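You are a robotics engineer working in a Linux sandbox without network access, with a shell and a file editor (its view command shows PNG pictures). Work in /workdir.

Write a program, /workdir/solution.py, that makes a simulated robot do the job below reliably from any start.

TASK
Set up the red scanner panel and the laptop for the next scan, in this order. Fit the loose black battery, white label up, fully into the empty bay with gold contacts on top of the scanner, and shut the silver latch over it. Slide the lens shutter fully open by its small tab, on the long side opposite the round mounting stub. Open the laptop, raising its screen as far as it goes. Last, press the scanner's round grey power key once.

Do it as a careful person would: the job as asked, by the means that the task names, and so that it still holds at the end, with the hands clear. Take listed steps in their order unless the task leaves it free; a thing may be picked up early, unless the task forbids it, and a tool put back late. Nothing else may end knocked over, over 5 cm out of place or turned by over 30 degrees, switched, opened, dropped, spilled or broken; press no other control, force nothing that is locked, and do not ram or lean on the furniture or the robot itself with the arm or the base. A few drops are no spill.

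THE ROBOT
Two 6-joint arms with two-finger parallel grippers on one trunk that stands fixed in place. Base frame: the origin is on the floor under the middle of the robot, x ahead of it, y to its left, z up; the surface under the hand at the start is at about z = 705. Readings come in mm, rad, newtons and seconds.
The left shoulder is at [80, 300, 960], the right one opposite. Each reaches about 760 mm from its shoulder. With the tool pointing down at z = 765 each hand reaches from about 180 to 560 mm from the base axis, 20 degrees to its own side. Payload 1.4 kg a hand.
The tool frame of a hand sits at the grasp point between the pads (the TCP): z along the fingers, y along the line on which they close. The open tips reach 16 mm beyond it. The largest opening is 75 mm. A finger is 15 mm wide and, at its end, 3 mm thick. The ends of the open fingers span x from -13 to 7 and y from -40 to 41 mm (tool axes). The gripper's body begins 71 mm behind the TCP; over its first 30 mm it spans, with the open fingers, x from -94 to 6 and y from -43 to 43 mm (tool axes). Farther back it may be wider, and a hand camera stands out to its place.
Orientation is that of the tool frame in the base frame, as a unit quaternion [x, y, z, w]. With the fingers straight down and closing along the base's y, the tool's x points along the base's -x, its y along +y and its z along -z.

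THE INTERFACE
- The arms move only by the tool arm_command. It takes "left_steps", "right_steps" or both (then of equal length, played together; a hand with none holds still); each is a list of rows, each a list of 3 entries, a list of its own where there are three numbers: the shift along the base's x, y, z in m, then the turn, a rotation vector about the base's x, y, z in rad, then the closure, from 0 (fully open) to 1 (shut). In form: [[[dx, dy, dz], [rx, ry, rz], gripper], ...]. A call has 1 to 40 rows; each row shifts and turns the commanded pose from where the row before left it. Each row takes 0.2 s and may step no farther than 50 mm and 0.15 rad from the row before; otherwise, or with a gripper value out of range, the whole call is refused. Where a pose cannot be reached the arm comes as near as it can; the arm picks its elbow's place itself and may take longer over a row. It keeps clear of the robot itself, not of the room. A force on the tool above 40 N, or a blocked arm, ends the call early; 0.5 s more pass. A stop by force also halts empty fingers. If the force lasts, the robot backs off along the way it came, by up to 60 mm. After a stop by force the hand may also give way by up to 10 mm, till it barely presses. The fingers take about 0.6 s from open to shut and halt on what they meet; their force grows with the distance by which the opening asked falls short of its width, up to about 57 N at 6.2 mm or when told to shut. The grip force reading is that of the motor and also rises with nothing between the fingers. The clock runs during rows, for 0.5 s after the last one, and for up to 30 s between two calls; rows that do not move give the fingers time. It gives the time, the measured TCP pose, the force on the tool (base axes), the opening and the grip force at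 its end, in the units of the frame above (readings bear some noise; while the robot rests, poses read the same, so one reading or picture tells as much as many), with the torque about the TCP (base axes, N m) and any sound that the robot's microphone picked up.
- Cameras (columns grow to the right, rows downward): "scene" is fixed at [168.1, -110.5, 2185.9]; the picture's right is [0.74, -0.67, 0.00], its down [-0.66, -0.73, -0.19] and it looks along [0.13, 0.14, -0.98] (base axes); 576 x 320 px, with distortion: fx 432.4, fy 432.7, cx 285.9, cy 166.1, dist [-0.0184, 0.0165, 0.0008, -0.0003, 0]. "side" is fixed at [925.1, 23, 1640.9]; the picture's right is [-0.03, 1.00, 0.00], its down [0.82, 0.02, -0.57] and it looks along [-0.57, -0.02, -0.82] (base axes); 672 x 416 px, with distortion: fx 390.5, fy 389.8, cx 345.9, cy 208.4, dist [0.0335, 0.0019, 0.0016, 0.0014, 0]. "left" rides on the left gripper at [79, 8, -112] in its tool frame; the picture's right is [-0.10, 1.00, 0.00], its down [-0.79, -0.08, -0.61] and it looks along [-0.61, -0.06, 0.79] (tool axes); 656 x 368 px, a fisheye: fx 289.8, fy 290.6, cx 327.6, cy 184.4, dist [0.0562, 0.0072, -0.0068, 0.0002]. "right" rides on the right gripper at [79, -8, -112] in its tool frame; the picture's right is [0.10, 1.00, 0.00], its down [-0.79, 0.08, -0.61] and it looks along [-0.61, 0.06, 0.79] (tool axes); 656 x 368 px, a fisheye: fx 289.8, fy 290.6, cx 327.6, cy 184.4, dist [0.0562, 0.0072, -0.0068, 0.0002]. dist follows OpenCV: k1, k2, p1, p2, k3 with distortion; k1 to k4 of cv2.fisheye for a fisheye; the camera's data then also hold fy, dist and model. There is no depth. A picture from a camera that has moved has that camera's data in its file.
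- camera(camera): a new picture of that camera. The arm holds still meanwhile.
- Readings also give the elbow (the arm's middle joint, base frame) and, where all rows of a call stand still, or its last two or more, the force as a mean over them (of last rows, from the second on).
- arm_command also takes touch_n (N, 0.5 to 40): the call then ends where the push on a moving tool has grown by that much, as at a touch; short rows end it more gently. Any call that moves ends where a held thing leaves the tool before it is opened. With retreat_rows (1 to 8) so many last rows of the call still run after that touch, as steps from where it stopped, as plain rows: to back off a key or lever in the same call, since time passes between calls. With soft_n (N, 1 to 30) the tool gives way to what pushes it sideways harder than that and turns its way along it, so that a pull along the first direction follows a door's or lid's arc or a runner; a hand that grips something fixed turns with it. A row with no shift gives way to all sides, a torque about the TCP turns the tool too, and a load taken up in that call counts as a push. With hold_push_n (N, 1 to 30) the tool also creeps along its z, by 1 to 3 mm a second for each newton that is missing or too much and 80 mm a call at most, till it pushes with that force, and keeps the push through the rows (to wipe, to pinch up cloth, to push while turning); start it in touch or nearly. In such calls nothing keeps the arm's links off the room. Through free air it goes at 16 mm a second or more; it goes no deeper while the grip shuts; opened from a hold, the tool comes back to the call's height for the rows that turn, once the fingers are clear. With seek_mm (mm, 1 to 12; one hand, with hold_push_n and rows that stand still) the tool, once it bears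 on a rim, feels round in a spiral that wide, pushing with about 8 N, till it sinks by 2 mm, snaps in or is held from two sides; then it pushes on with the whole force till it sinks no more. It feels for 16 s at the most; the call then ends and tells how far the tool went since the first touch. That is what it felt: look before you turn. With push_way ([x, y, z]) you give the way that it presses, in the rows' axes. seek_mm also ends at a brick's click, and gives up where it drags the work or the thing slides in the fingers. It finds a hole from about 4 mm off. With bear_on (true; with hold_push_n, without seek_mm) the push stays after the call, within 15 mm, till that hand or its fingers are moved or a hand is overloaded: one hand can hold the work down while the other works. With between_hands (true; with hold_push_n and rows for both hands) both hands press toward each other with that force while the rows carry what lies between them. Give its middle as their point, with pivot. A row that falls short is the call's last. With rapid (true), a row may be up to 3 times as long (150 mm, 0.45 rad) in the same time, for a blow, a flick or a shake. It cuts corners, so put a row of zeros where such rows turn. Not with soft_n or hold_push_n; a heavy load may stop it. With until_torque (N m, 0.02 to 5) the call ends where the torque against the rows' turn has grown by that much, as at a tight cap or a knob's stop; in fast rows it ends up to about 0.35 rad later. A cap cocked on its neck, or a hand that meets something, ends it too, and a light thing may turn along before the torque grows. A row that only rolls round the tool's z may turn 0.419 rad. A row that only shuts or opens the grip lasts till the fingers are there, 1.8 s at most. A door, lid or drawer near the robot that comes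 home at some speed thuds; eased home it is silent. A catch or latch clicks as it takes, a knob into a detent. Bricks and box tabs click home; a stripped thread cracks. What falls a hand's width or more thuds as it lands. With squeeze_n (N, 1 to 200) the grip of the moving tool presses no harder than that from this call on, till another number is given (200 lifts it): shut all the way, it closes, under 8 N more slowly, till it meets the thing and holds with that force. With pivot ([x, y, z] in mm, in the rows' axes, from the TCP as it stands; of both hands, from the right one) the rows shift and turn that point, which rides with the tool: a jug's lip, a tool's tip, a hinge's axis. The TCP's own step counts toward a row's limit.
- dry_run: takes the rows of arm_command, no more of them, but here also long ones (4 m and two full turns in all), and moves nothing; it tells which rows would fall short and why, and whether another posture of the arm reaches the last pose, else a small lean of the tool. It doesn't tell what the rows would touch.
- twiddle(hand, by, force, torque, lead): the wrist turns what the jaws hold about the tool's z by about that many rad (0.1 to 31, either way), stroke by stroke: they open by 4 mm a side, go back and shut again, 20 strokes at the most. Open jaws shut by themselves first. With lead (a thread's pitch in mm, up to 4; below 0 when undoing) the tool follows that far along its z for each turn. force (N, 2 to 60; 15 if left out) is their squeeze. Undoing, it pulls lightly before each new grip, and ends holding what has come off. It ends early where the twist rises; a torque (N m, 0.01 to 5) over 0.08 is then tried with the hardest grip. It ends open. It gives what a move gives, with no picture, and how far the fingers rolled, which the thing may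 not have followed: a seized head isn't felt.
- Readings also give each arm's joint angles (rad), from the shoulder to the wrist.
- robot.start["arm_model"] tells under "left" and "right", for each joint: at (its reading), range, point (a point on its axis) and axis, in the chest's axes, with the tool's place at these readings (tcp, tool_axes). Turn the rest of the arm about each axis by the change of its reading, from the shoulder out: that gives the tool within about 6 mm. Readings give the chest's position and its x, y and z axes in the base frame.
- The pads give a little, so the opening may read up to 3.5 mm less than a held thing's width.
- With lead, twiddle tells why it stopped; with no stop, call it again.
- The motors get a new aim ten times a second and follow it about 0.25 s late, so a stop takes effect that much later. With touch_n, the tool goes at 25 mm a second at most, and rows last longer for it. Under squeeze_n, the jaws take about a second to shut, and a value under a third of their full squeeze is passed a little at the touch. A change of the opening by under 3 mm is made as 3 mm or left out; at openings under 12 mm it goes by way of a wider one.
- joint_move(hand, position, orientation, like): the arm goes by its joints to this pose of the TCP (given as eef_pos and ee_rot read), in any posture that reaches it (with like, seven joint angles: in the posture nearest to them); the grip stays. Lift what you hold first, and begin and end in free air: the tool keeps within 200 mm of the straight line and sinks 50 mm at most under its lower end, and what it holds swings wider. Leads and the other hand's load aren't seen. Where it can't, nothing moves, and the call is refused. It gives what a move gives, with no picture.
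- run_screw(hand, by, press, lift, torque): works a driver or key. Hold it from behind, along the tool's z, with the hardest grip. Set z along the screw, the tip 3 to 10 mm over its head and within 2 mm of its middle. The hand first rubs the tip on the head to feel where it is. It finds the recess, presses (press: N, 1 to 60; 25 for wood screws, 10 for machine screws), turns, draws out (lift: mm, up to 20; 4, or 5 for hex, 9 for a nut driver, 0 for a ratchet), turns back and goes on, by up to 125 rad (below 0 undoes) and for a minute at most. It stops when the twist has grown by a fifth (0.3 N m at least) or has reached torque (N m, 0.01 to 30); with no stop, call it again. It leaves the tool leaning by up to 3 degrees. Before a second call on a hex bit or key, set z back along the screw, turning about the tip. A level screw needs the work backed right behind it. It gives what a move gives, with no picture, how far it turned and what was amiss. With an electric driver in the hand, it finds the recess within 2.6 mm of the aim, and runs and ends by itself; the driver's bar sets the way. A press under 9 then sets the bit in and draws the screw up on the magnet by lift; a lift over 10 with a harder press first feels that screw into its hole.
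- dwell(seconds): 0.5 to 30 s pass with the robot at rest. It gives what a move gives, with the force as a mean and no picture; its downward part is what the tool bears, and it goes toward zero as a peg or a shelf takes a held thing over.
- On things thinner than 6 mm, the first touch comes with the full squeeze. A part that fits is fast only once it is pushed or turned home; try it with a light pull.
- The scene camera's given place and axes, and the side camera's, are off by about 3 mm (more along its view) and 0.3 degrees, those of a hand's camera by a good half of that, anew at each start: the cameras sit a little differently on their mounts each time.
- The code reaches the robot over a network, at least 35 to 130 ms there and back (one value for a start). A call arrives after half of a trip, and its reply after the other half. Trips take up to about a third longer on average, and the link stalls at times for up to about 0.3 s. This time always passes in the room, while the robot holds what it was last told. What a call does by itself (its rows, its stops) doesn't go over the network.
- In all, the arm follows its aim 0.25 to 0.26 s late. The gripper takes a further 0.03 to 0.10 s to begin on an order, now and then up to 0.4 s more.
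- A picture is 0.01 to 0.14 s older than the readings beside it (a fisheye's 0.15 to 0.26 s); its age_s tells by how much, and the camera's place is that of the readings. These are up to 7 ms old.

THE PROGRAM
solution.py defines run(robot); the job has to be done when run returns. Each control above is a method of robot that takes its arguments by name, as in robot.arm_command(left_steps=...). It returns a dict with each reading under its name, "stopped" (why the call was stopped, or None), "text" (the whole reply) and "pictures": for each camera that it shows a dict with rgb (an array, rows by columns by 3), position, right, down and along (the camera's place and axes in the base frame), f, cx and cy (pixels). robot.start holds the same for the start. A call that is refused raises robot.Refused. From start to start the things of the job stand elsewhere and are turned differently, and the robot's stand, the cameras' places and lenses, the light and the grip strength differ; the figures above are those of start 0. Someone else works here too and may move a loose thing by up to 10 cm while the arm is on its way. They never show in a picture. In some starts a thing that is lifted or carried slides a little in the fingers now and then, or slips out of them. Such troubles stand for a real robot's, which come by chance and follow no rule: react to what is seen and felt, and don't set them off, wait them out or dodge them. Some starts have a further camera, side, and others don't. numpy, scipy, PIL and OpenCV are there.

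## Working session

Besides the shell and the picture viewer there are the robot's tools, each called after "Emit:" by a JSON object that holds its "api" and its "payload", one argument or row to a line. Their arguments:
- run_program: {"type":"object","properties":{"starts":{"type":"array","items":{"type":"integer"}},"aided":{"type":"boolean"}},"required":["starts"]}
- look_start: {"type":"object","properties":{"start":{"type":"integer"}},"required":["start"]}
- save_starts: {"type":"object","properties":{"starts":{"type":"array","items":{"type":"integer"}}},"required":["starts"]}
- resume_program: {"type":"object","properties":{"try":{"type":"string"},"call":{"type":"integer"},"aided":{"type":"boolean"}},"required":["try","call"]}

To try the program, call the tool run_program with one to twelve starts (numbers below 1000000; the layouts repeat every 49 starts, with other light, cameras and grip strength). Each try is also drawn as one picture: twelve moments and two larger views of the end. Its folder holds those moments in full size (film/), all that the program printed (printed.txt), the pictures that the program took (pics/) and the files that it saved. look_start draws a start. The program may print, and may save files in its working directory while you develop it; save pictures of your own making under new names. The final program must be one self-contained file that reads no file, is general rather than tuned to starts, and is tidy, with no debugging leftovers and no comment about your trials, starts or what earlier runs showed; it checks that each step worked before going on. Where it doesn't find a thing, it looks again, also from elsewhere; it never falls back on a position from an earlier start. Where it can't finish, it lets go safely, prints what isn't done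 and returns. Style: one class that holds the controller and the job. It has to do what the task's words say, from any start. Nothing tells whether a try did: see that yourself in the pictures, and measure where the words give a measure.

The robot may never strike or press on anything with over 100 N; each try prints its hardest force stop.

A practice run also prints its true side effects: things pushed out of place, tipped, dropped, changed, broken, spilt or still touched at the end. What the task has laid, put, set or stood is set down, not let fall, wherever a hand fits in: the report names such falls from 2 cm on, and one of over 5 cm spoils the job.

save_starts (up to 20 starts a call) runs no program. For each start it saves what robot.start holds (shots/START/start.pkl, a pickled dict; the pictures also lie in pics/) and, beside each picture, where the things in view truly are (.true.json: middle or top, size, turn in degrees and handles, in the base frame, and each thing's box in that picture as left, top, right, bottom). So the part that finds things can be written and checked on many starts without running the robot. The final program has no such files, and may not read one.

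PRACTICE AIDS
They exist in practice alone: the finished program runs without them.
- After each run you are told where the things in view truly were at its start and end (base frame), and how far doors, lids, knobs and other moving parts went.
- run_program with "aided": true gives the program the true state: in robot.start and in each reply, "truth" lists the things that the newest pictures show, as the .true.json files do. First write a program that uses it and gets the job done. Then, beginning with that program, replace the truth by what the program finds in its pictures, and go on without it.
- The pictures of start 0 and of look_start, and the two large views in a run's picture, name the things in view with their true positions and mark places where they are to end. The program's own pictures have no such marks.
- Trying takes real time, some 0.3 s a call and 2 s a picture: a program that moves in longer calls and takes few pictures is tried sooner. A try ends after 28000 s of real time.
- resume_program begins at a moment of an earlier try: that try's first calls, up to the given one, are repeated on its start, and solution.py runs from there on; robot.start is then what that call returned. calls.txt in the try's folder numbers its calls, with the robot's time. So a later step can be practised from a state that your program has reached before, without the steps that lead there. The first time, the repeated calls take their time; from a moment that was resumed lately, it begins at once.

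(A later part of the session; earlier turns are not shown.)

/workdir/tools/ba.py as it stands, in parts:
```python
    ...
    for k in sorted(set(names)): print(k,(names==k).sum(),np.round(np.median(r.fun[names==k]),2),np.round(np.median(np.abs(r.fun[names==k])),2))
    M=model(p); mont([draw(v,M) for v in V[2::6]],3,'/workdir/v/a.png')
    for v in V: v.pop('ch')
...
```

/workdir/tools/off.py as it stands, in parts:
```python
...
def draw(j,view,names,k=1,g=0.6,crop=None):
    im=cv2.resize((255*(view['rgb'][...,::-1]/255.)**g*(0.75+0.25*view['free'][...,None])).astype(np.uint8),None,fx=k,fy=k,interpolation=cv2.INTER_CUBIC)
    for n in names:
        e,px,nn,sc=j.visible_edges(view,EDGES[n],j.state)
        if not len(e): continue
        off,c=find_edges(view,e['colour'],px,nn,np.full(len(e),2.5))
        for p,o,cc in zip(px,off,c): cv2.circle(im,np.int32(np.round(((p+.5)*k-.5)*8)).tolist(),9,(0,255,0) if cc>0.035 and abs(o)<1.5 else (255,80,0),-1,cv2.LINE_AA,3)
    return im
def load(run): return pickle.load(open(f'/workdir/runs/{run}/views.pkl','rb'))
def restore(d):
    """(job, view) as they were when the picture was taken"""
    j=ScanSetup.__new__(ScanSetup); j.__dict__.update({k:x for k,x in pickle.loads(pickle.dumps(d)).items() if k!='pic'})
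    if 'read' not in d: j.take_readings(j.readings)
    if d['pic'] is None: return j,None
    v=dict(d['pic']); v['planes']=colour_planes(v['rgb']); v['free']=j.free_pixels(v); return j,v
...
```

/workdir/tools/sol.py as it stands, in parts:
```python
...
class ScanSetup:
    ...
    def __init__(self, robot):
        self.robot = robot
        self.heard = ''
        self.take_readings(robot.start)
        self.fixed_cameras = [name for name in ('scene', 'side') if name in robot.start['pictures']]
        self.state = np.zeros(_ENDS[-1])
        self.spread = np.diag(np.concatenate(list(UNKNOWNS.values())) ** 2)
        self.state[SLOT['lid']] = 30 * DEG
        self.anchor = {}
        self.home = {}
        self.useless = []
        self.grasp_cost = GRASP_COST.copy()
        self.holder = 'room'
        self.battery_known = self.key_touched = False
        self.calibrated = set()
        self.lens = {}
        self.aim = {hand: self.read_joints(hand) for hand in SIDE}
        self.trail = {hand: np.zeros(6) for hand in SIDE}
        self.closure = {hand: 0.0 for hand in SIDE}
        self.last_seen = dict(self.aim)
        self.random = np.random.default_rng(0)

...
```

Emit:
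{"api": "run_program", "payload": {
  "starts": [10,5,18,27,34,47]
}}

```text
start 10: the program ran to its end; ended at 479 s after 310 calls; force stops 1, the hardest at 43 N; side effects: none; picture: runs/026_start10/film.png
truly, at the start (base frame, mm): red scanner panel middle [375.0, 6.0, 755.0], turned 0.0 degrees; battery latch middle [363.0, 59.0, 811.0], turned to 90.0 degrees (shut 0.0, open 90.0); lens shutter middle [500.0, -7.0, 742.0], slid to 0.0 (shut 0.0, open 34.0); laptop lid middle [737.0, 140.0, 815.0], turned to 30.0 degrees (shut 0.0, open 110.0); scanner power key middle [335.0, -116.0, 775.0], slid to -0.0 (shut 0.0, open 2.0); battery pack middle [300.0, 200.0, 720.0], turned -90.0 degrees; scanner scan key middle [335.0, -76.0, 775.0], slid to -0.0 (shut 0.0, open 2.0); laptop space key middle [698.0, 196.0, 738.0], slid to -0.0 (shut 0.0, open 2.0); laptop middle [714.0, 168.0, 725.0], turned -87.0 degrees; laptop escape key middle [788.0, 316.0, 738.0], slid to -0.0 (shut 0.0, open 2.0); laptop cord middle [616.0, 431.0, 540.0]; laptop enter key middle [742.0, 60.0, 738.0], slid to -0.0 (shut 0.0, open 2.0)
truly, at the end (base frame, mm): red scanner panel middle [375.0, 6.0, 755.0], turned 0.0 degrees; battery latch middle [330.0, 91.0, 811.0], turned to 0.0 degrees (shut 0.0, open 90.0); lens shutter middle [500.0, 27.0, 742.0], slid to 34.0 (shut 0.0, open 34.0); laptop lid middle [910.0, 183.0, 848.0], turned to 130.0 degrees (shut 0.0, open 110.0); scanner power key middle [335.0, -116.0, 775.0], slid to -0.0 (shut 0.0, open 2.0)
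truly, parts that move: battery latch turns from 0 (shut) to 90 (open) degrees: 90 at the start, -0 to 90 on the way, 0 at the end; lens shutter slides from 0 (shut) to 34 (open) mm: 0 at the start, 0 to 34 on the way, 34 at the end; laptop lid turns from 0 (shut) to 110 (open) degrees: 30 at the start, 29.5 to 130 on the way, 130 at the end; scanner power key slides from 0 (shut) to 2 (open) mm: -0 at the start, -0 to -0 on the way, -0 at the end; scanner scan key slides from 0 (shut) to 2 (open) mm: -0 at the start, -0 to -0 on the way, -0 at the end; laptop space key slides from 0 (shut) to 2 (open) mm: -0 at the start, -0 to -0 on the way, -0 at the end; laptop escape key slides from 0 (shut) to 2 (open) mm: -0 at the start, -0 to -0 on the way, -0 at the end; laptop enter key slides from 0 (shut) to 2 (open) mm: -0 at the start, -0 to -0 on the way, -0 at the end

start 5: the program ran to its end; ended at 292 s after 222 calls; force stops 0; side effects: none; picture: runs/026_start5/film.png
truly, at the start (base frame, mm): red scanner panel middle [298.0, -113.0, 755.0], turned 1.0 degrees; battery latch middle [284.0, -61.0, 811.0], turned to 90.0 degrees (shut 0.0, open 90.0); lens shutter middle [423.0, -123.0, 742.0], slid to 0.0 (shut 0.0, open 34.0); laptop lid middle [687.0, 140.0, 815.0], turned to 30.0 degrees (shut 0.0, open 110.0); scanner power key middle [261.0, -236.0, 775.0], slid to -0.0 (shut 0.0, open 2.0); scanner scan key middle [260.0, -196.0, 775.0], slid to -0.0 (shut 0.0, open 2.0); battery pack middle [250.0, 200.0, 720.0], turned -90.0 degrees; laptop space key middle [648.0, 196.0, 738.0], slid to -0.0 (shut 0.0, open 2.0); laptop middle [664.0, 168.0, 725.0], turned -87.0 degrees; laptop escape key middle [738.0, 316.0, 738.0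], slid to -0.0 (shut 0.0, open 2.0); laptop enter key middle [692.0, 60.0, 738.0], slid to -0.0 (shut 0.0, open 2.0); laptop cord middle [566.0, 431.0, 540.0]
truly, at the end (base frame, mm): red scanner panel middle [297.0, -113.0, 755.0], turned 1.0 degrees; battery latch middle [251.0, -29.0, 811.0], turned to 0.0 degrees (shut 0.0, open 90.0); lens shutter middle [423.0, -89.0, 742.0], slid to 34.0 (shut 0.0, open 34.0); laptop lid middle [864.0, 164.0, 848.0], turned to 129.8 degrees (shut 0.0, open 110.0); scanner power key middle [261.0, -236.0, 775.0], slid to -0.0 (shut 0.0, open 2.0); scanner scan key middle [260.0, -196.0, 775.0], slid to -0.0 (shut 0.0, open 2.0)
truly, parts that move: battery latch turns from 0 (shut) to 90 (open) degrees: 90 at the start, -0 to 90 on the way, 0 at the end; lens shutter slides from 0 (shut) to 34 (open) mm: 0 at the start, 0 to 34 on the way, 34 at the end; laptop lid turns from 0 (shut) to 110 (open) degrees: 30 at the start, 30 to 129.8 on the way, 129.8 at the end; scanner power key slides from 0 (shut) to 2 (open) mm: -0 at the start, -0 to -0 on the way, -0 at the end; scanner scan key slides from 0 (shut) to 2 (open) mm: -0 at the start, -0 to -0 on the way, -0 at the end; laptop space key slides from 0 (shut) to 2 (open) mm: -0 at the start, -0 to -0 on the way, -0 at the end; laptop escape key slides from 0 (shut) to 2 (open) mm: -0 at the start, -0 to -0 on the way, -0 at the end; laptop enter key slides from 0 (shut) to 2 (open) mm: -0 at the start, -0 to -0 on the way, -0 at the end

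start 18: the program ran to its end; ended at 313 s after 184 calls; force stops 0; side effects: none; picture: runs/026_start18/film.png
truly, at the start (base frame, mm): red scanner panel middle [711.0, -145.0, 755.0], turned -162.0 degrees; battery latch middle [739.0, -191.0, 811.0], turned to 90.0 degrees (shut 0.0, open 90.0); lens shutter middle [587.0, -170.0, 742.0], slid to 0.0 (shut 0.0, open 34.0); laptop lid middle [510.0, 287.0, 815.0], turned to 30.0 degrees (shut 0.0, open 110.0); scanner power key middle [712.0, -17.0, 775.0], slid to -0.0 (shut 0.0, open 2.0); laptop space key middle [454.0, 248.0, 738.0], slid to -0.0 (shut 0.0, open 2.0); laptop middle [482.0, 264.0, 725.0], turned 3.0 degrees; battery pack middle [450.0, -150.0, 720.0], turned 0.0 degrees; laptop enter key middle [590.0, 292.0, 738.0], slid to -0.0 (shut 0.0, open 2.0); keyboard middle [507.0, 588.0, 798.0], turned 0.0 degrees; keyboard enter key middle [581.0, 575.0, 807.0], slid to -0.0 (shut 0.0, open 2.0); laptop cord middle [219.0, 166.0, 540.0]; scanner scan key middle [724.0, -55.0, 775.0], slid to -0.0 (shut 0.0, open 2.0)
truly, at the end (base frame, mm): red scanner panel middle [711.0, -145.0, 755.0], turned -162.0 degrees; battery latch middle [739.0, -191.0, 811.0], turned to 90.0 degrees (shut 0.0, open 90.0); lens shutter middle [587.0, -170.0, 742.0], slid to 0.0 (shut 0.0, open 34.0); laptop lid middle [510.0, 287.0, 815.0], turned to 30.0 degrees (shut 0.0, open 110.0); scanner power key middle [712.0, -17.0, 775.0], slid to -0.0 (shut 0.0, open 2.0); keyboard middle [507.0, 588.0, 798.0], turned 0.0 degrees; monitor middle [561.0, 769.0, 1022.0], turned -10.0 degrees; keyboard enter key middle [581.0, 575.0, 807.0], slid to -0.0 (shut 0.0, open 2.0)
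truly, parts that move: battery latch turns from 0 (shut) to 90 (open) degrees: 90 at the start, 90 to 90 on the way, 90 at the end; lens shutter slides from 0 (shut) to 34 (open) mm: 0 at the start, 0 to 0 on the way, 0 at the end; laptop lid turns from 0 (shut) to 110 (open) degrees: 30 at the start, 30 to 30 on the way, 30 at the end; scanner power key slides from 0 (shut) to 2 (open) mm: -0 at the start, -0 to -0 on the way, -0 at the end; laptop space key slides from 0 (shut) to 2 (open) mm: -0 at the start, -0 to -0 on the way, -0 at the end; laptop enter key slides from 0 (shut) to 2 (open) mm: -0 at the start, -0 to -0 on the way, -0 at the end; keyboard enter key slides from 0 (shut) to 2 (open) mm: -0 at the start, -0 to -0 on the way, -0 at the end; scanner scan key slides from 0 (shut) to 2 (open) mm: -0 at the start, -0 to -0 on the way, -0 at the end

start 27: the program ran to its end; ended at 179 s after 93 calls; force stops 0; side effects: none; picture: runs/026_start27/film.png
truly, at the start (base frame, mm): red scanner panel middle [668.0, -145.0, 755.0], turned 12.0 degrees; battery latch middle [646.0, -96.0, 811.0], turned to 90.0 degrees (shut 0.0, open 90.0); lens shutter middle [794.0, -133.0, 742.0], slid to 0.0 (shut 0.0, open 34.0); laptop lid middle [510.0, 287.0, 815.0], turned to 30.0 degrees (shut 0.0, open 110.0); scanner power key middle [654.0, -272.0, 775.0], slid to -0.0 (shut 0.0, open 2.0); laptop space key middle [454.0, 248.0, 738.0], slid to -0.0 (shut 0.0, open 2.0); laptop middle [482.0, 264.0, 725.0], turned 3.0 degrees; battery pack middle [450.0, -150.0, 720.0], turned 0.0 degrees; laptop enter key middle [590.0, 292.0, 738.0], slid to -0.0 (shut 0.0, open 2.0); scanner scan key middle [646.0, -233.0, 775.0], slid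 to -0.0 (shut 0.0, open 2.0); keyboard middle [507.0, 588.0, 798.0], turned 0.0 degrees; keyboard enter key middle [581.0, 575.0, 807.0], slid to -0.0 (shut 0.0, open 2.0); laptop cord middle [219.0, 166.0, 540.0]
truly, at the end (base frame, mm): red scanner panel middle [668.0, -145.0, 755.0], turned 12.0 degrees; battery latch middle [646.0, -96.0, 811.0], turned to 90.0 degrees (shut 0.0, open 90.0); lens shutter middle [794.0, -133.0, 742.0], slid to 0.0 (shut 0.0, open 34.0); laptop lid middle [510.0, 287.0, 815.0], turned to 30.0 degrees (shut 0.0, open 110.0); scanner power key middle [654.0, -272.0, 775.0], slid to -0.0 (shut 0.0, open 2.0); keyboard middle [507.0, 588.0, 798.0], turned 0.0 degrees; monitor middle [561.0, 769.0, 1022.0], turned -10.0 degrees; keyboard enter key middle [581.0, 575.0, 807.0], slid to -0.0 (shut 0.0, open 2.0)
truly, parts that move: battery latch turns from 0 (shut) to 90 (open) degrees: 90 at the start, 90 to 90 on the way, 90 at the end; lens shutter slides from 0 (shut) to 34 (open) mm: 0 at the start, 0 to 0 on the way, 0 at the end; laptop lid turns from 0 (shut) to 110 (open) degrees: 30 at the start, 30 to 30 on the way, 30 at the end; scanner power key slides from 0 (shut) to 2 (open) mm: -0 at the start, -0 to -0 on the way, -0 at the end; laptop space key slides from 0 (shut) to 2 (open) mm: -0 at the start, -0 to -0 on the way, -0 at the end; laptop enter key slides from 0 (shut) to 2 (open) mm: -0 at the start, -0 to -0 on the way, -0 at the end; scanner scan key slides from 0 (shut) to 2 (open) mm: -0 at the start, -0 to -0 on the way, -0 at the end; keyboard enter key slides from 0 (shut) to 2 (open) mm: -0 at the start, -0 to -0 on the way, -0 at the end

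start 34: the program ran to its end; ended at 507 s after 353 calls; force stops 4, the hardest at 40 N; side effects: none; picture: runs/026_start34/film.png
truly, at the start (base frame, mm): red scanner panel middle [608.0, -133.0, 755.0], turned -135.0 degrees; battery latch middle [654.0, -162.0, 811.0], turned to 90.0 degrees (shut 0.0, open 90.0); lens shutter middle [510.0, -213.0, 742.0], slid to 0.0 (shut 0.0, open 34.0); laptop lid middle [410.0, 287.0, 815.0], turned to 30.0 degrees (shut 0.0, open 110.0); scanner power key middle [550.0, -19.0, 775.0], slid to -0.0 (shut 0.0, open 2.0); laptop space key middle [354.0, 248.0, 738.0], slid to -0.0 (shut 0.0, open 2.0); laptop middle [382.0, 264.0, 725.0], turned 3.0 degrees; laptop enter key middle [490.0, 292.0, 738.0], slid to -0.0 (shut 0.0, open 2.0); laptop escape key middle [234.0, 338.0, 738.0], slid to -0.0 (shut 0.0, open 2.0); battery pack middle [350.0, -150.0, 720.0], turned 0.0 degrees; laptop power key middle [584.0, 384.0, 738.0], slid to -0.0 (shut 0.0, open 2.0); keyboard enter key middle [481.0, 575.0, 807.0], slid to -0.0 (shut 0.0, open 2.0); keyboard middle [407.0, 588.0, 798.0], turned 0.0 degrees; scanner scan key middle [578.0, -47.0, 775.0], slid to -0.0 (shut 0.0, open 2.0); computer mouse middle [651.0, 563.0, 802.0], turned 8.0 degrees; monitor middle [461.0, 769.0, 1022.0], turned -10.0 degrees
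truly, at the end (base frame, mm): red scanner panel middle [605.0, -134.0, 755.0], turned -135.0 degrees; battery latch middle [696.0, -164.0, 811.0], turned to 0.0 degrees (shut 0.0, open 90.0); lens shutter middle [530.0, -237.0, 742.0], slid to 34.0 (shut 0.0, open 34.0); laptop lid middle [401.0, 492.0, 848.0], turned to 130.0 degrees (shut 0.0, open 110.0); scanner power key middle [547.0, -20.0, 775.0], slid to -0.0 (shut 0.0, open 2.0); keyboard middle [407.0, 588.0, 798.0], turned 0.0 degrees; monitor middle [461.0, 769.0, 1022.0], turned -10.0 degrees; laptop escape key middle [234.0, 338.0, 738.0], slid to -0.0 (shut 0.0, open 2.0); laptop space key middle [354.0, 248.0, 738.0], slid to -0.0 (shut 0.0, open 2.0); laptop middle [381.0, 264.0, 725.0], turned 3.0 degrees
truly, parts that move: battery latch turns from 0 (shut) to 90 (open) degrees: 90 at the start, -0 to 90 on the way, 0 at the end; lens shutter slides from 0 (shut) to 34 (open) mm: 0 at the start, 0 to 34 on the way, 34 at the end; laptop lid turns from 0 (shut) to 110 (open) degrees: 30 at the start, 30 to 130 on the way, 130 at the end; scanner power key slides from 0 (shut) to 2 (open) mm: -0 at the start, -0 to -0 on the way, -0 at the end; laptop space key slides from 0 (shut) to 2 (open) mm: -0 at the start, -0 to -0 on the way, -0 at the end; laptop enter key slides from 0 (shut) to 2 (open) mm: -0 at the start, -0 to -0 on the way, -0 at the end; laptop escape key slides from 0 (shut) to 2 (open) mm: -0 at the start, -0 to -0 on the way, -0 at the end; laptop power key slides from 0 (shut) to 2 (open) mm: -0 at the start, -0 to -0 on the way, -0 at the end

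start 47: the program ran to its end; ended at 148 s after 96 calls; force stops 0; side effects: none; picture: runs/026_start47/film.png
truly, at the start (base frame, mm): red scanner panel middle [727.0, -144.0, 755.0], turned -179.0 degrees; battery latch middle [740.0, -197.0, 811.0], turned to 90.0 degrees (shut 0.0, open 90.0); lens shutter middle [602.0, -133.0, 742.0], slid to 0.0 (shut 0.0, open 34.0); laptop lid middle [510.0, 287.0, 815.0], turned to 30.0 degrees (shut 0.0, open 110.0); scanner power key middle [765.0, -22.0, 775.0], slid to -0.0 (shut 0.0, open 2.0); laptop space key middle [454.0, 248.0, 738.0], slid to -0.0 (shut 0.0, open 2.0); laptop middle [482.0, 264.0, 725.0], turned 3.0 degrees; battery pack middle [450.0, -150.0, 720.0], turned 0.0 degrees; laptop enter key middle [590.0, 292.0, 738.0], slid to -0.0 (shut 0.0, open 2.0); keyboard middle [507.0, 588.0, 798.0], turned 0.0 degrees; keyboard enter key middle [581.0, 575.0, 807.0], slid to -0.0 (shut 0.0, open 2.0); laptop cord middle [219.0, 166.0, 540.0]
truly, at the end (base frame, mm): red scanner panel middle [727.0, -144.0, 755.0], turned -179.0 degrees; battery latch middle [740.0, -197.0, 811.0], turned to 90.0 degrees (shut 0.0, open 90.0); lens shutter middle [602.0, -133.0, 742.0], slid to 0.0 (shut 0.0, open 34.0); laptop lid middle [510.0, 287.0, 815.0], turned to 30.0 degrees (shut 0.0, open 110.0); scanner power key middle [765.0, -22.0, 775.0], slid to -0.0 (shut 0.0, open 2.0); keyboard middle [507.0, 588.0, 798.0], turned 0.0 degrees; monitor middle [561.0, 769.0, 1022.0], turned -10.0 degrees; keyboard enter key middle [581.0, 575.0, 807.0], slid to -0.0 (shut 0.0, open 2.0)
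truly, parts that move: battery latch turns from 0 (shut) to 90 (open) degrees: 90 at the start, 90 to 90 on the way, 90 at the end; lens shutter slides from 0 (shut) to 34 (open) mm: 0 at the start, 0 to 0 on the way, 0 at the end; laptop lid turns from 0 (shut) to 110 (open) degrees: 30 at the start, 30 to 30 on the way, 30 at the end; scanner power key slides from 0 (shut) to 2 (open) mm: -0 at the start, -0 to -0 on the way, -0 at the end; laptop space key slides from 0 (shut) to 2 (open) mm: -0 at the start, -0 to -0 on the way, -0 at the end; laptop enter key slides from 0 (shut) to 2 (open) mm: -0 at the start, -0 to -0 on the way, -0 at the end; keyboard enter key slides from 0 (shut) to 2 (open) mm: -0 at the start, -0 to -0 on the way, -0 at the end; scanner scan key slides from 0 (shut) to 2 (open) mm: -0 at the start, -0 to -0 on the way, -0 at the end
```

```bash
cd /workdir && for s in 10 5 18 27 34 47; do tools/lg 026_start$s | cut -c1-700 | head -30; done
```

```text
/workdir/runs/026_start10; pick right pitch -10 [ 0 0 29] ;  !! right 37.8 the arm was blocked (hand on something outside);  !! right 41.6 F 43 N; 
Mishap: the battery slipped out of the fingers; pick left pitch 10 [ 0 0 29] ; DONE fit the battery t107; latch 90 t139; DONE shut the latch t139; shutter 36.5 t173; DONE open the shutter t173; 
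lid 30.4 laptop [723.4 165.5 705.6 -0 0 -87.3] t179; 
drag laptop left [-180 -217.9] load [ 0 -14.8 5.9] to [ 5.6 -44.5 0 0 0 14.3] t179;  see 33 left ('screen',) 0.00 0 False; 
dragged [ 3.6 -44 0.1 0 0 12.8]; from home [ 3.6 -44 0.1 0 0 12.8] t231; 
stroke left [30 94] [-124 -242 -6.2 6.2 -102.6 -145.5] t231;  scan lid False 0.82 49 value 93.0;  scan lid False 0.80 48 value 93.0; 
lid 92.1 laptop [676.6 160.2 705.8 0 0 -75.5] t290; 
stroke left [ 92 106] [-186 -210 -4.2 -7.9 -5.5 -0.6] t290;  see 52 side ('laptop',) 0.68 45 False; 
lid 104.9 laptop [677.6 160 705.7 0 0 -75.8] t314; 
stroke left [105 110] [-186 -170 -4.2 4.9 -5.6 -1.2] t314; 
lid 109.0 laptop [677.5 161.3 705.4 0 0 -75.7] t333; 
stroke left [109 114] [-186 -135 -4.3 9 -5.5 -1.4] t333; 
lid 113.8 laptop [677.2 162.2 705.3 0 0 -75.6] t351; 
stroke left [114 119] [-186 -110 -4.4 13.8 -5.4 -1.6] t351; 
lid 118.5 laptop [677.1 162.9 705.2 0 0 -75.6] t369; 
stroke left [119 133] [-186 -88 -4.5 18.5 -5.3 -1.8] t369;  !! left 388.6 the arm was blocked (hand on something outside); 
drag laptop left [-183.1 -297.6] load [ 4.1 16.5 0 ] to [12.5 37.4 0 0 0 -9.1] t395;  !! left 423.7 the arm was blocked (hand on something outside);  !! left 437.9 the arm was blocked (hand on something outside);  !! left 452.6 the arm was blocked (hand on something outside);  !! left 468.2 the arm was blocked (hand on something outside); 
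dragged [-5.6 13 -0.3 0 0 -3.9]; from home [-11.4 -26.6 -0.7 -0 0 7.1] t475; 
Not done: open the laptop, press the power key; 

/workdir/runs/026_start5;  see 6 left ('scanner',) 0.00 0 False; pick left pitch -20 [ 0 0 29] ; pick right pitch -10 [ 0 0 29] ; DONE fit the battery t77; latch 90 t107; DONE shut the latch t107; shutter 33.5 t134; DONE open the shutter t134;  see 28 side ('laptop',) 0.00 0 False; 
lid 30.8 laptop [674 159.5 705.3 0 0 -88 ] t138; 
drag laptop left [-180 -216.9] load [ 10.2 -10.2 5.8] to [ 21.8 -18.4 0 0 0 9.5] t138;  see 29 left ('screen',) 0.00 0 False;  see 32 side ('laptop',) 0.00 0 False; 
dragged [ 16.3 -23.4 -0.2 0 0 8.4]; from home [ 16.3 -23.4 -0.2 0 0 8.4] t183; 
stroke left [31 94] [-124 -242 -6.3 13.4 -99.5 -144.6] t183;  see 34 side ('laptop',) 0.00 0 False; 
lid 92.9 laptop [646.6 142.5 705.3 0 0 -79.5] t224; 
stroke left [ 93 111] [-186 -210 -4.6 -7 -9.5 -1.1] t224; 
lid 108.1 laptop [646.4 142.7 705.4 0 0 -79.5] t250; 
stroke left [108 133] [-186 -88 -4.5 -6.9 -8.8 -3.5] t250; 
lid 129.0 laptop [646.2 143.2 705.5 0 0 -79.5] t271; DONE open the laptop t271; display [0.13 0.14 0.25] t288; DONE press the power key t288; 
All is done.; 

/workdir/runs/026_start18; pick right pitch 30 [ 0 -10 29] ;  detect right battery False;  detect right battery False;  see 10 right ('scanner',) 1.00 13 False; pick right pitch 40 [ 0 0 28] ;  detect right battery False;  detect right battery False; pick right pitch 30 [ 0 -10 29] ;  detect right battery False;  detect right battery False;  see 16 right ('scanner',) 1.00 12 False; pick right pitch 40 [ 0 0 28] ;  detect right battery False;  detect right battery False; pick right pitch 30 [ 0 -10 29] ;  detect right battery False;  detect right battery False;  see 22 right ('scanner',) 1.00 12 False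; pick right pitch 40 [ 0 0 28] ;  detect right battery False;  detect right battery False; p
Mishap: the battery slipped out of the fingers;  detect right battery False; pick right pitch 40 [ 0 0 28] ;  see 45 right ('scanner',) 0.60 6 False;  detect right battery False;  detect right battery False; pick right pitch 30 [ 0 -10 29] ;  detect right battery False;  detect right battery False;  see 49 right ('scanner',) 1.00 10 False; pick right pitch 40 [ 0 0 28] ;  see 51 right ('scanner',) 0.73 8 False;  detect right battery False;  detect right battery False; pick right pitch 30 [ 0 -10 29] ;  detect right battery False;  detect right battery False;  see 55 right ('scanner',) 1.00 10 False; pick right pitch 40 [ 0 0 28] ;  see 57 right ('scanner',) 0.55 6 False;  detect right batter
Not done: fit the battery, shut the latch, open the shutter, open the laptop, press the power key; 

/workdir/runs/026_start27; pick right pitch 40 [ 0 -20 28] ;  see 8 right ('scanner',) 0.59 38 False;  detect right battery False;  detect right battery False; pick right pitch 40 [ 0 -20 28] ;  detect right battery False;  detect right battery False; pick right pitch 40 [ 0 -20 28] ;  see 14 right ('scanner',) 0.58 37 False;  detect right battery False;  detect right battery False; pick right pitch 40 [ 0 -20 28] ;  detect right battery False;  detect right battery False; pick right pitch 40 [ 0 -20 28] ;  detect right battery False;  detect right battery False; pick right pitch 40 [ 0 -20 28] ;  detect right battery False;  detect right battery False; pick right pitch 40 [ 0 -20 28] ;  det
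Not done: fit the battery, shut the latch, open the shutter, open the laptop, press the power key; 

/workdir/runs/026_start34; pick right pitch -10 [ 0 0 29] ; 
drag scanner right [141.6 11] load [11.7 -6.7 5.4] to [ 94.2 -96.9 0 0 0 -31.6] t45;  !! right 120.0 None ;  !! right 121.3 None ; 
dragged [102.5 -83.7 1.1 0.2 -0.2 -35.6]; from home [102.5 -83.7 1.1 0.2 -0.2 -35.6] t126; pick right pitch 0 [ 0 0 28] ; pick right pitch 0 [ 0 0 28] ; DONE fit the battery t212; latch 90 t248; DONE shut the latch t248; shutter 36.0 t274; DONE open the shutter t274; 
lid 29.9 laptop [388.9 262.7 706.5 -0 0 2.7] t278; 
stroke right [30 99] [-124 -242 -6.3 -70 -7.1 3.3] t278; 
lid 96.8 laptop [388 262.9 706.3 -0 0 2.6] t325; 
stroke left [ 97 133] [ -62 -242 -5.2 -18.6 -27.8 -173.4] t325;  see 48 side ('laptop',) 0.70 47 False; 
lid 131.2 laptop [388 263.2 706.1 -0 0 2.6] t371; DONE open the laptop t371; display [0.11 0.12 0.25] t396; DONE press the power key t396; 
drag scanner right [ 135.7 77.1] load [-11 2.7 0 ] to [-109.3 -17.8 0 0 0 46.5] t396;  !! right 422.6 F 40 N;  !! right 430.6 F 40 N;  !! right 433.1 F 40 N;  !! right 440.7 F 40 N; 
dragged [-52.8 -19.7 -0.4 0.3 -0.1 20.2]; from home [ 49.4 -66 0.6 0.5 -0.2 -15.5] t446; 
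drag scanner right [138.1 -20] load [-14.6 3.6 0 ] to [-77.6 19.5 0 0 0 -0.2] t446; 
dragged [-44.7 16.1 0.1 -0 -0.1 13 ]; from home [ 11.3 -38.4 0.4 0.2 -0 -2.5] t472; 
drag scanner right [ 82.3 -176] load [-3.6 14.5 0 ] to [-10.1 38.4 0 0 0 1.5] t472; 
dragged [-9 38.3 0.1 -0.2 -0.1 2.4]; from home [ 4.4 -0.1 0.4 0 0.4 -0.3] t503; 
All is done.; 

/workdir/runs/026_start47;  detect scene laptop False;  detect side laptop True; pick right pitch 40 [ 0 0 28] ;  see 8 right ('scanner',) 0.59 35 False;  detect right battery False;  detect right battery False; pick right pitch 30 [ 0 -20 29] ;  detect right battery False;  detect right battery False;  see 13 right ('scanner',) 0.00 0 False; pick right pitch 40 [ 0 0 28] ;  detect right battery False;  detect right battery False; pick right pitch 30 [ 0 -20 29] ;  detect right battery False;  detect right battery False;  see 19 right ('scanner',) 0.00 0 False; pick right pitch 40 [ 0 0 28] ;  detect right battery False;  detect right battery False; pick right pitch 30 [ 0 -20 29] ;  detect 
Not done: fit the battery, shut the latch, open the shutter, open the laptop, press the power key; 
```

```bash
cd /workdir && tools/py <<'E'
ims=[]
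for run,idx in (('026_start18',(7,8,9,10)),('026_start47',(7,8))):
    V=load(run)
    for i in idx:
        j,v=restore(V[i]); im=draw(j,v,['battery'] if 'battery' in j.anchor else [],1,0.6); cv2.putText(im,'%s %d t%.0f'%(run[-2:],i,V[i]['readings']['t']),(5,20),0,0.6,(0,0,255),2); ims.append(im[:368,:656] if im.shape[0]>=368 else cv2.resize(im,(656,368)))
cv2.imwrite('/workdir/v/a.png',np.vstack([np.hstack(ims[k:k+2]) for k in (0,2,4)]))
E
```

```text
(no output)
```

View /workdir/v/a.png

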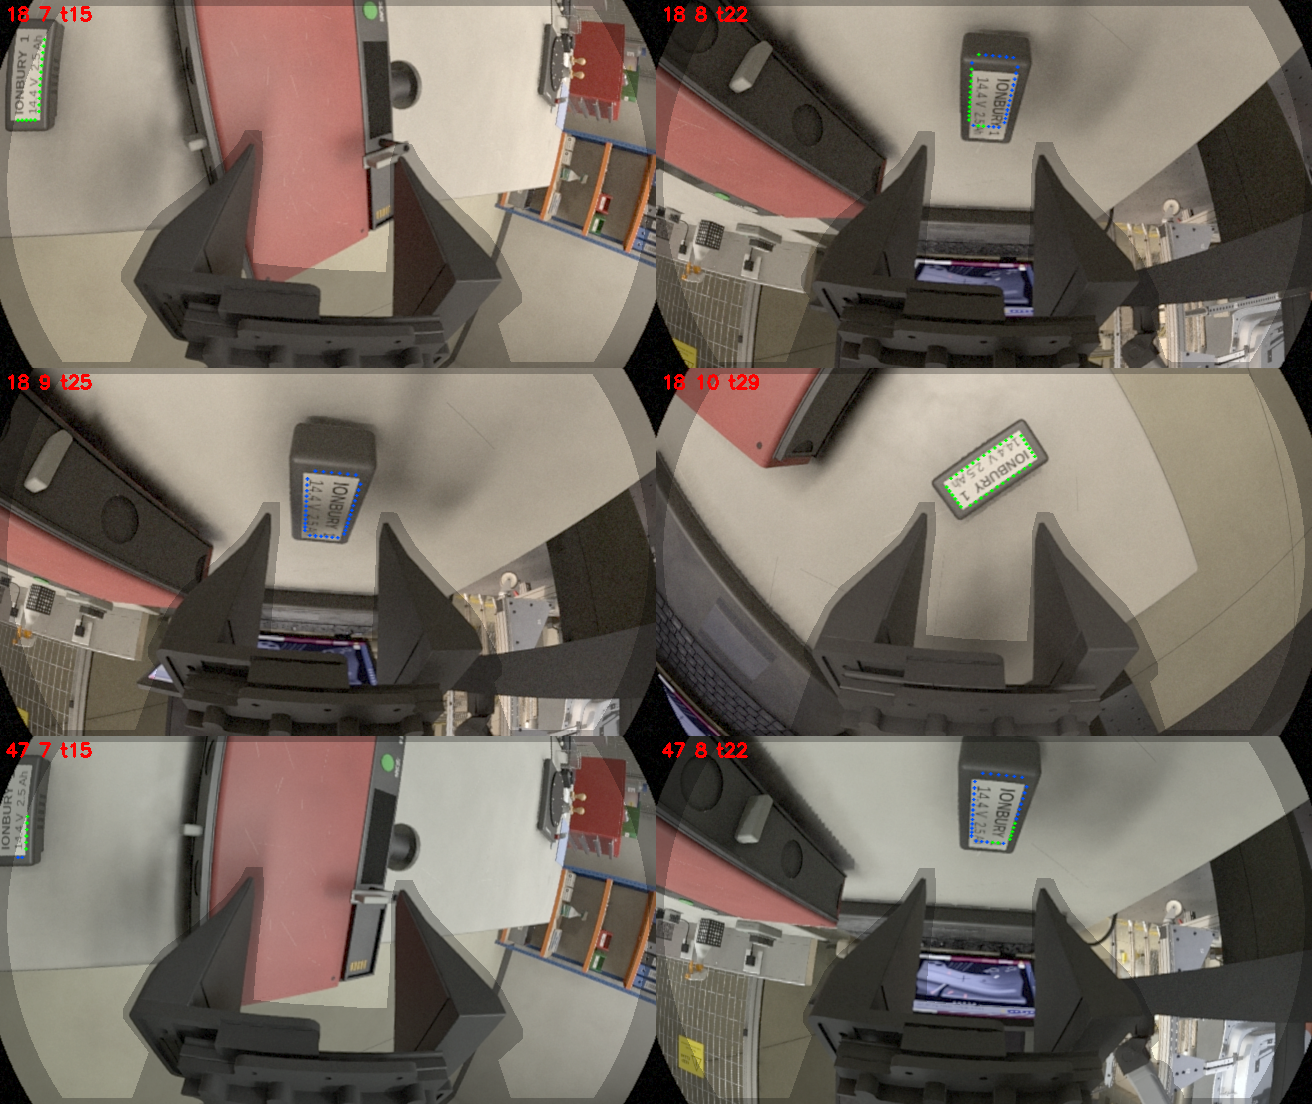

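```bash
cd /workdir; wc -l src/*.py; ls exp tools
```

```text
  303 src/10_geometry.py
  187 src/20_vision.py
  294 src/30_filter.py
  233 src/40_motion.py
  104 src/50_find.py
  227 src/60_battery.py
  127 src/70_controls.py
   82 src/75_laptop.py
  144 src/80_drag.py
   48 src/90_job.py
 1749 total
exp:
all.py
e1.py
e10.py
e11.py
e12.py
e13.py
e2.py
e3.py
e4.py
e5.py
e6.py
e7.py
e8.py
e9.py

tools:
allplans
ba.py
build.sh
cal.py
crop.py
dbg.py
ed.py
explib.py
feas.py
kin.py
lg
local.py
mk.sh
mont.py
off.py
ortho.py
plans.py
pr
py
sol.py
tab.py
truth.py
vis.py
zoom.py
```

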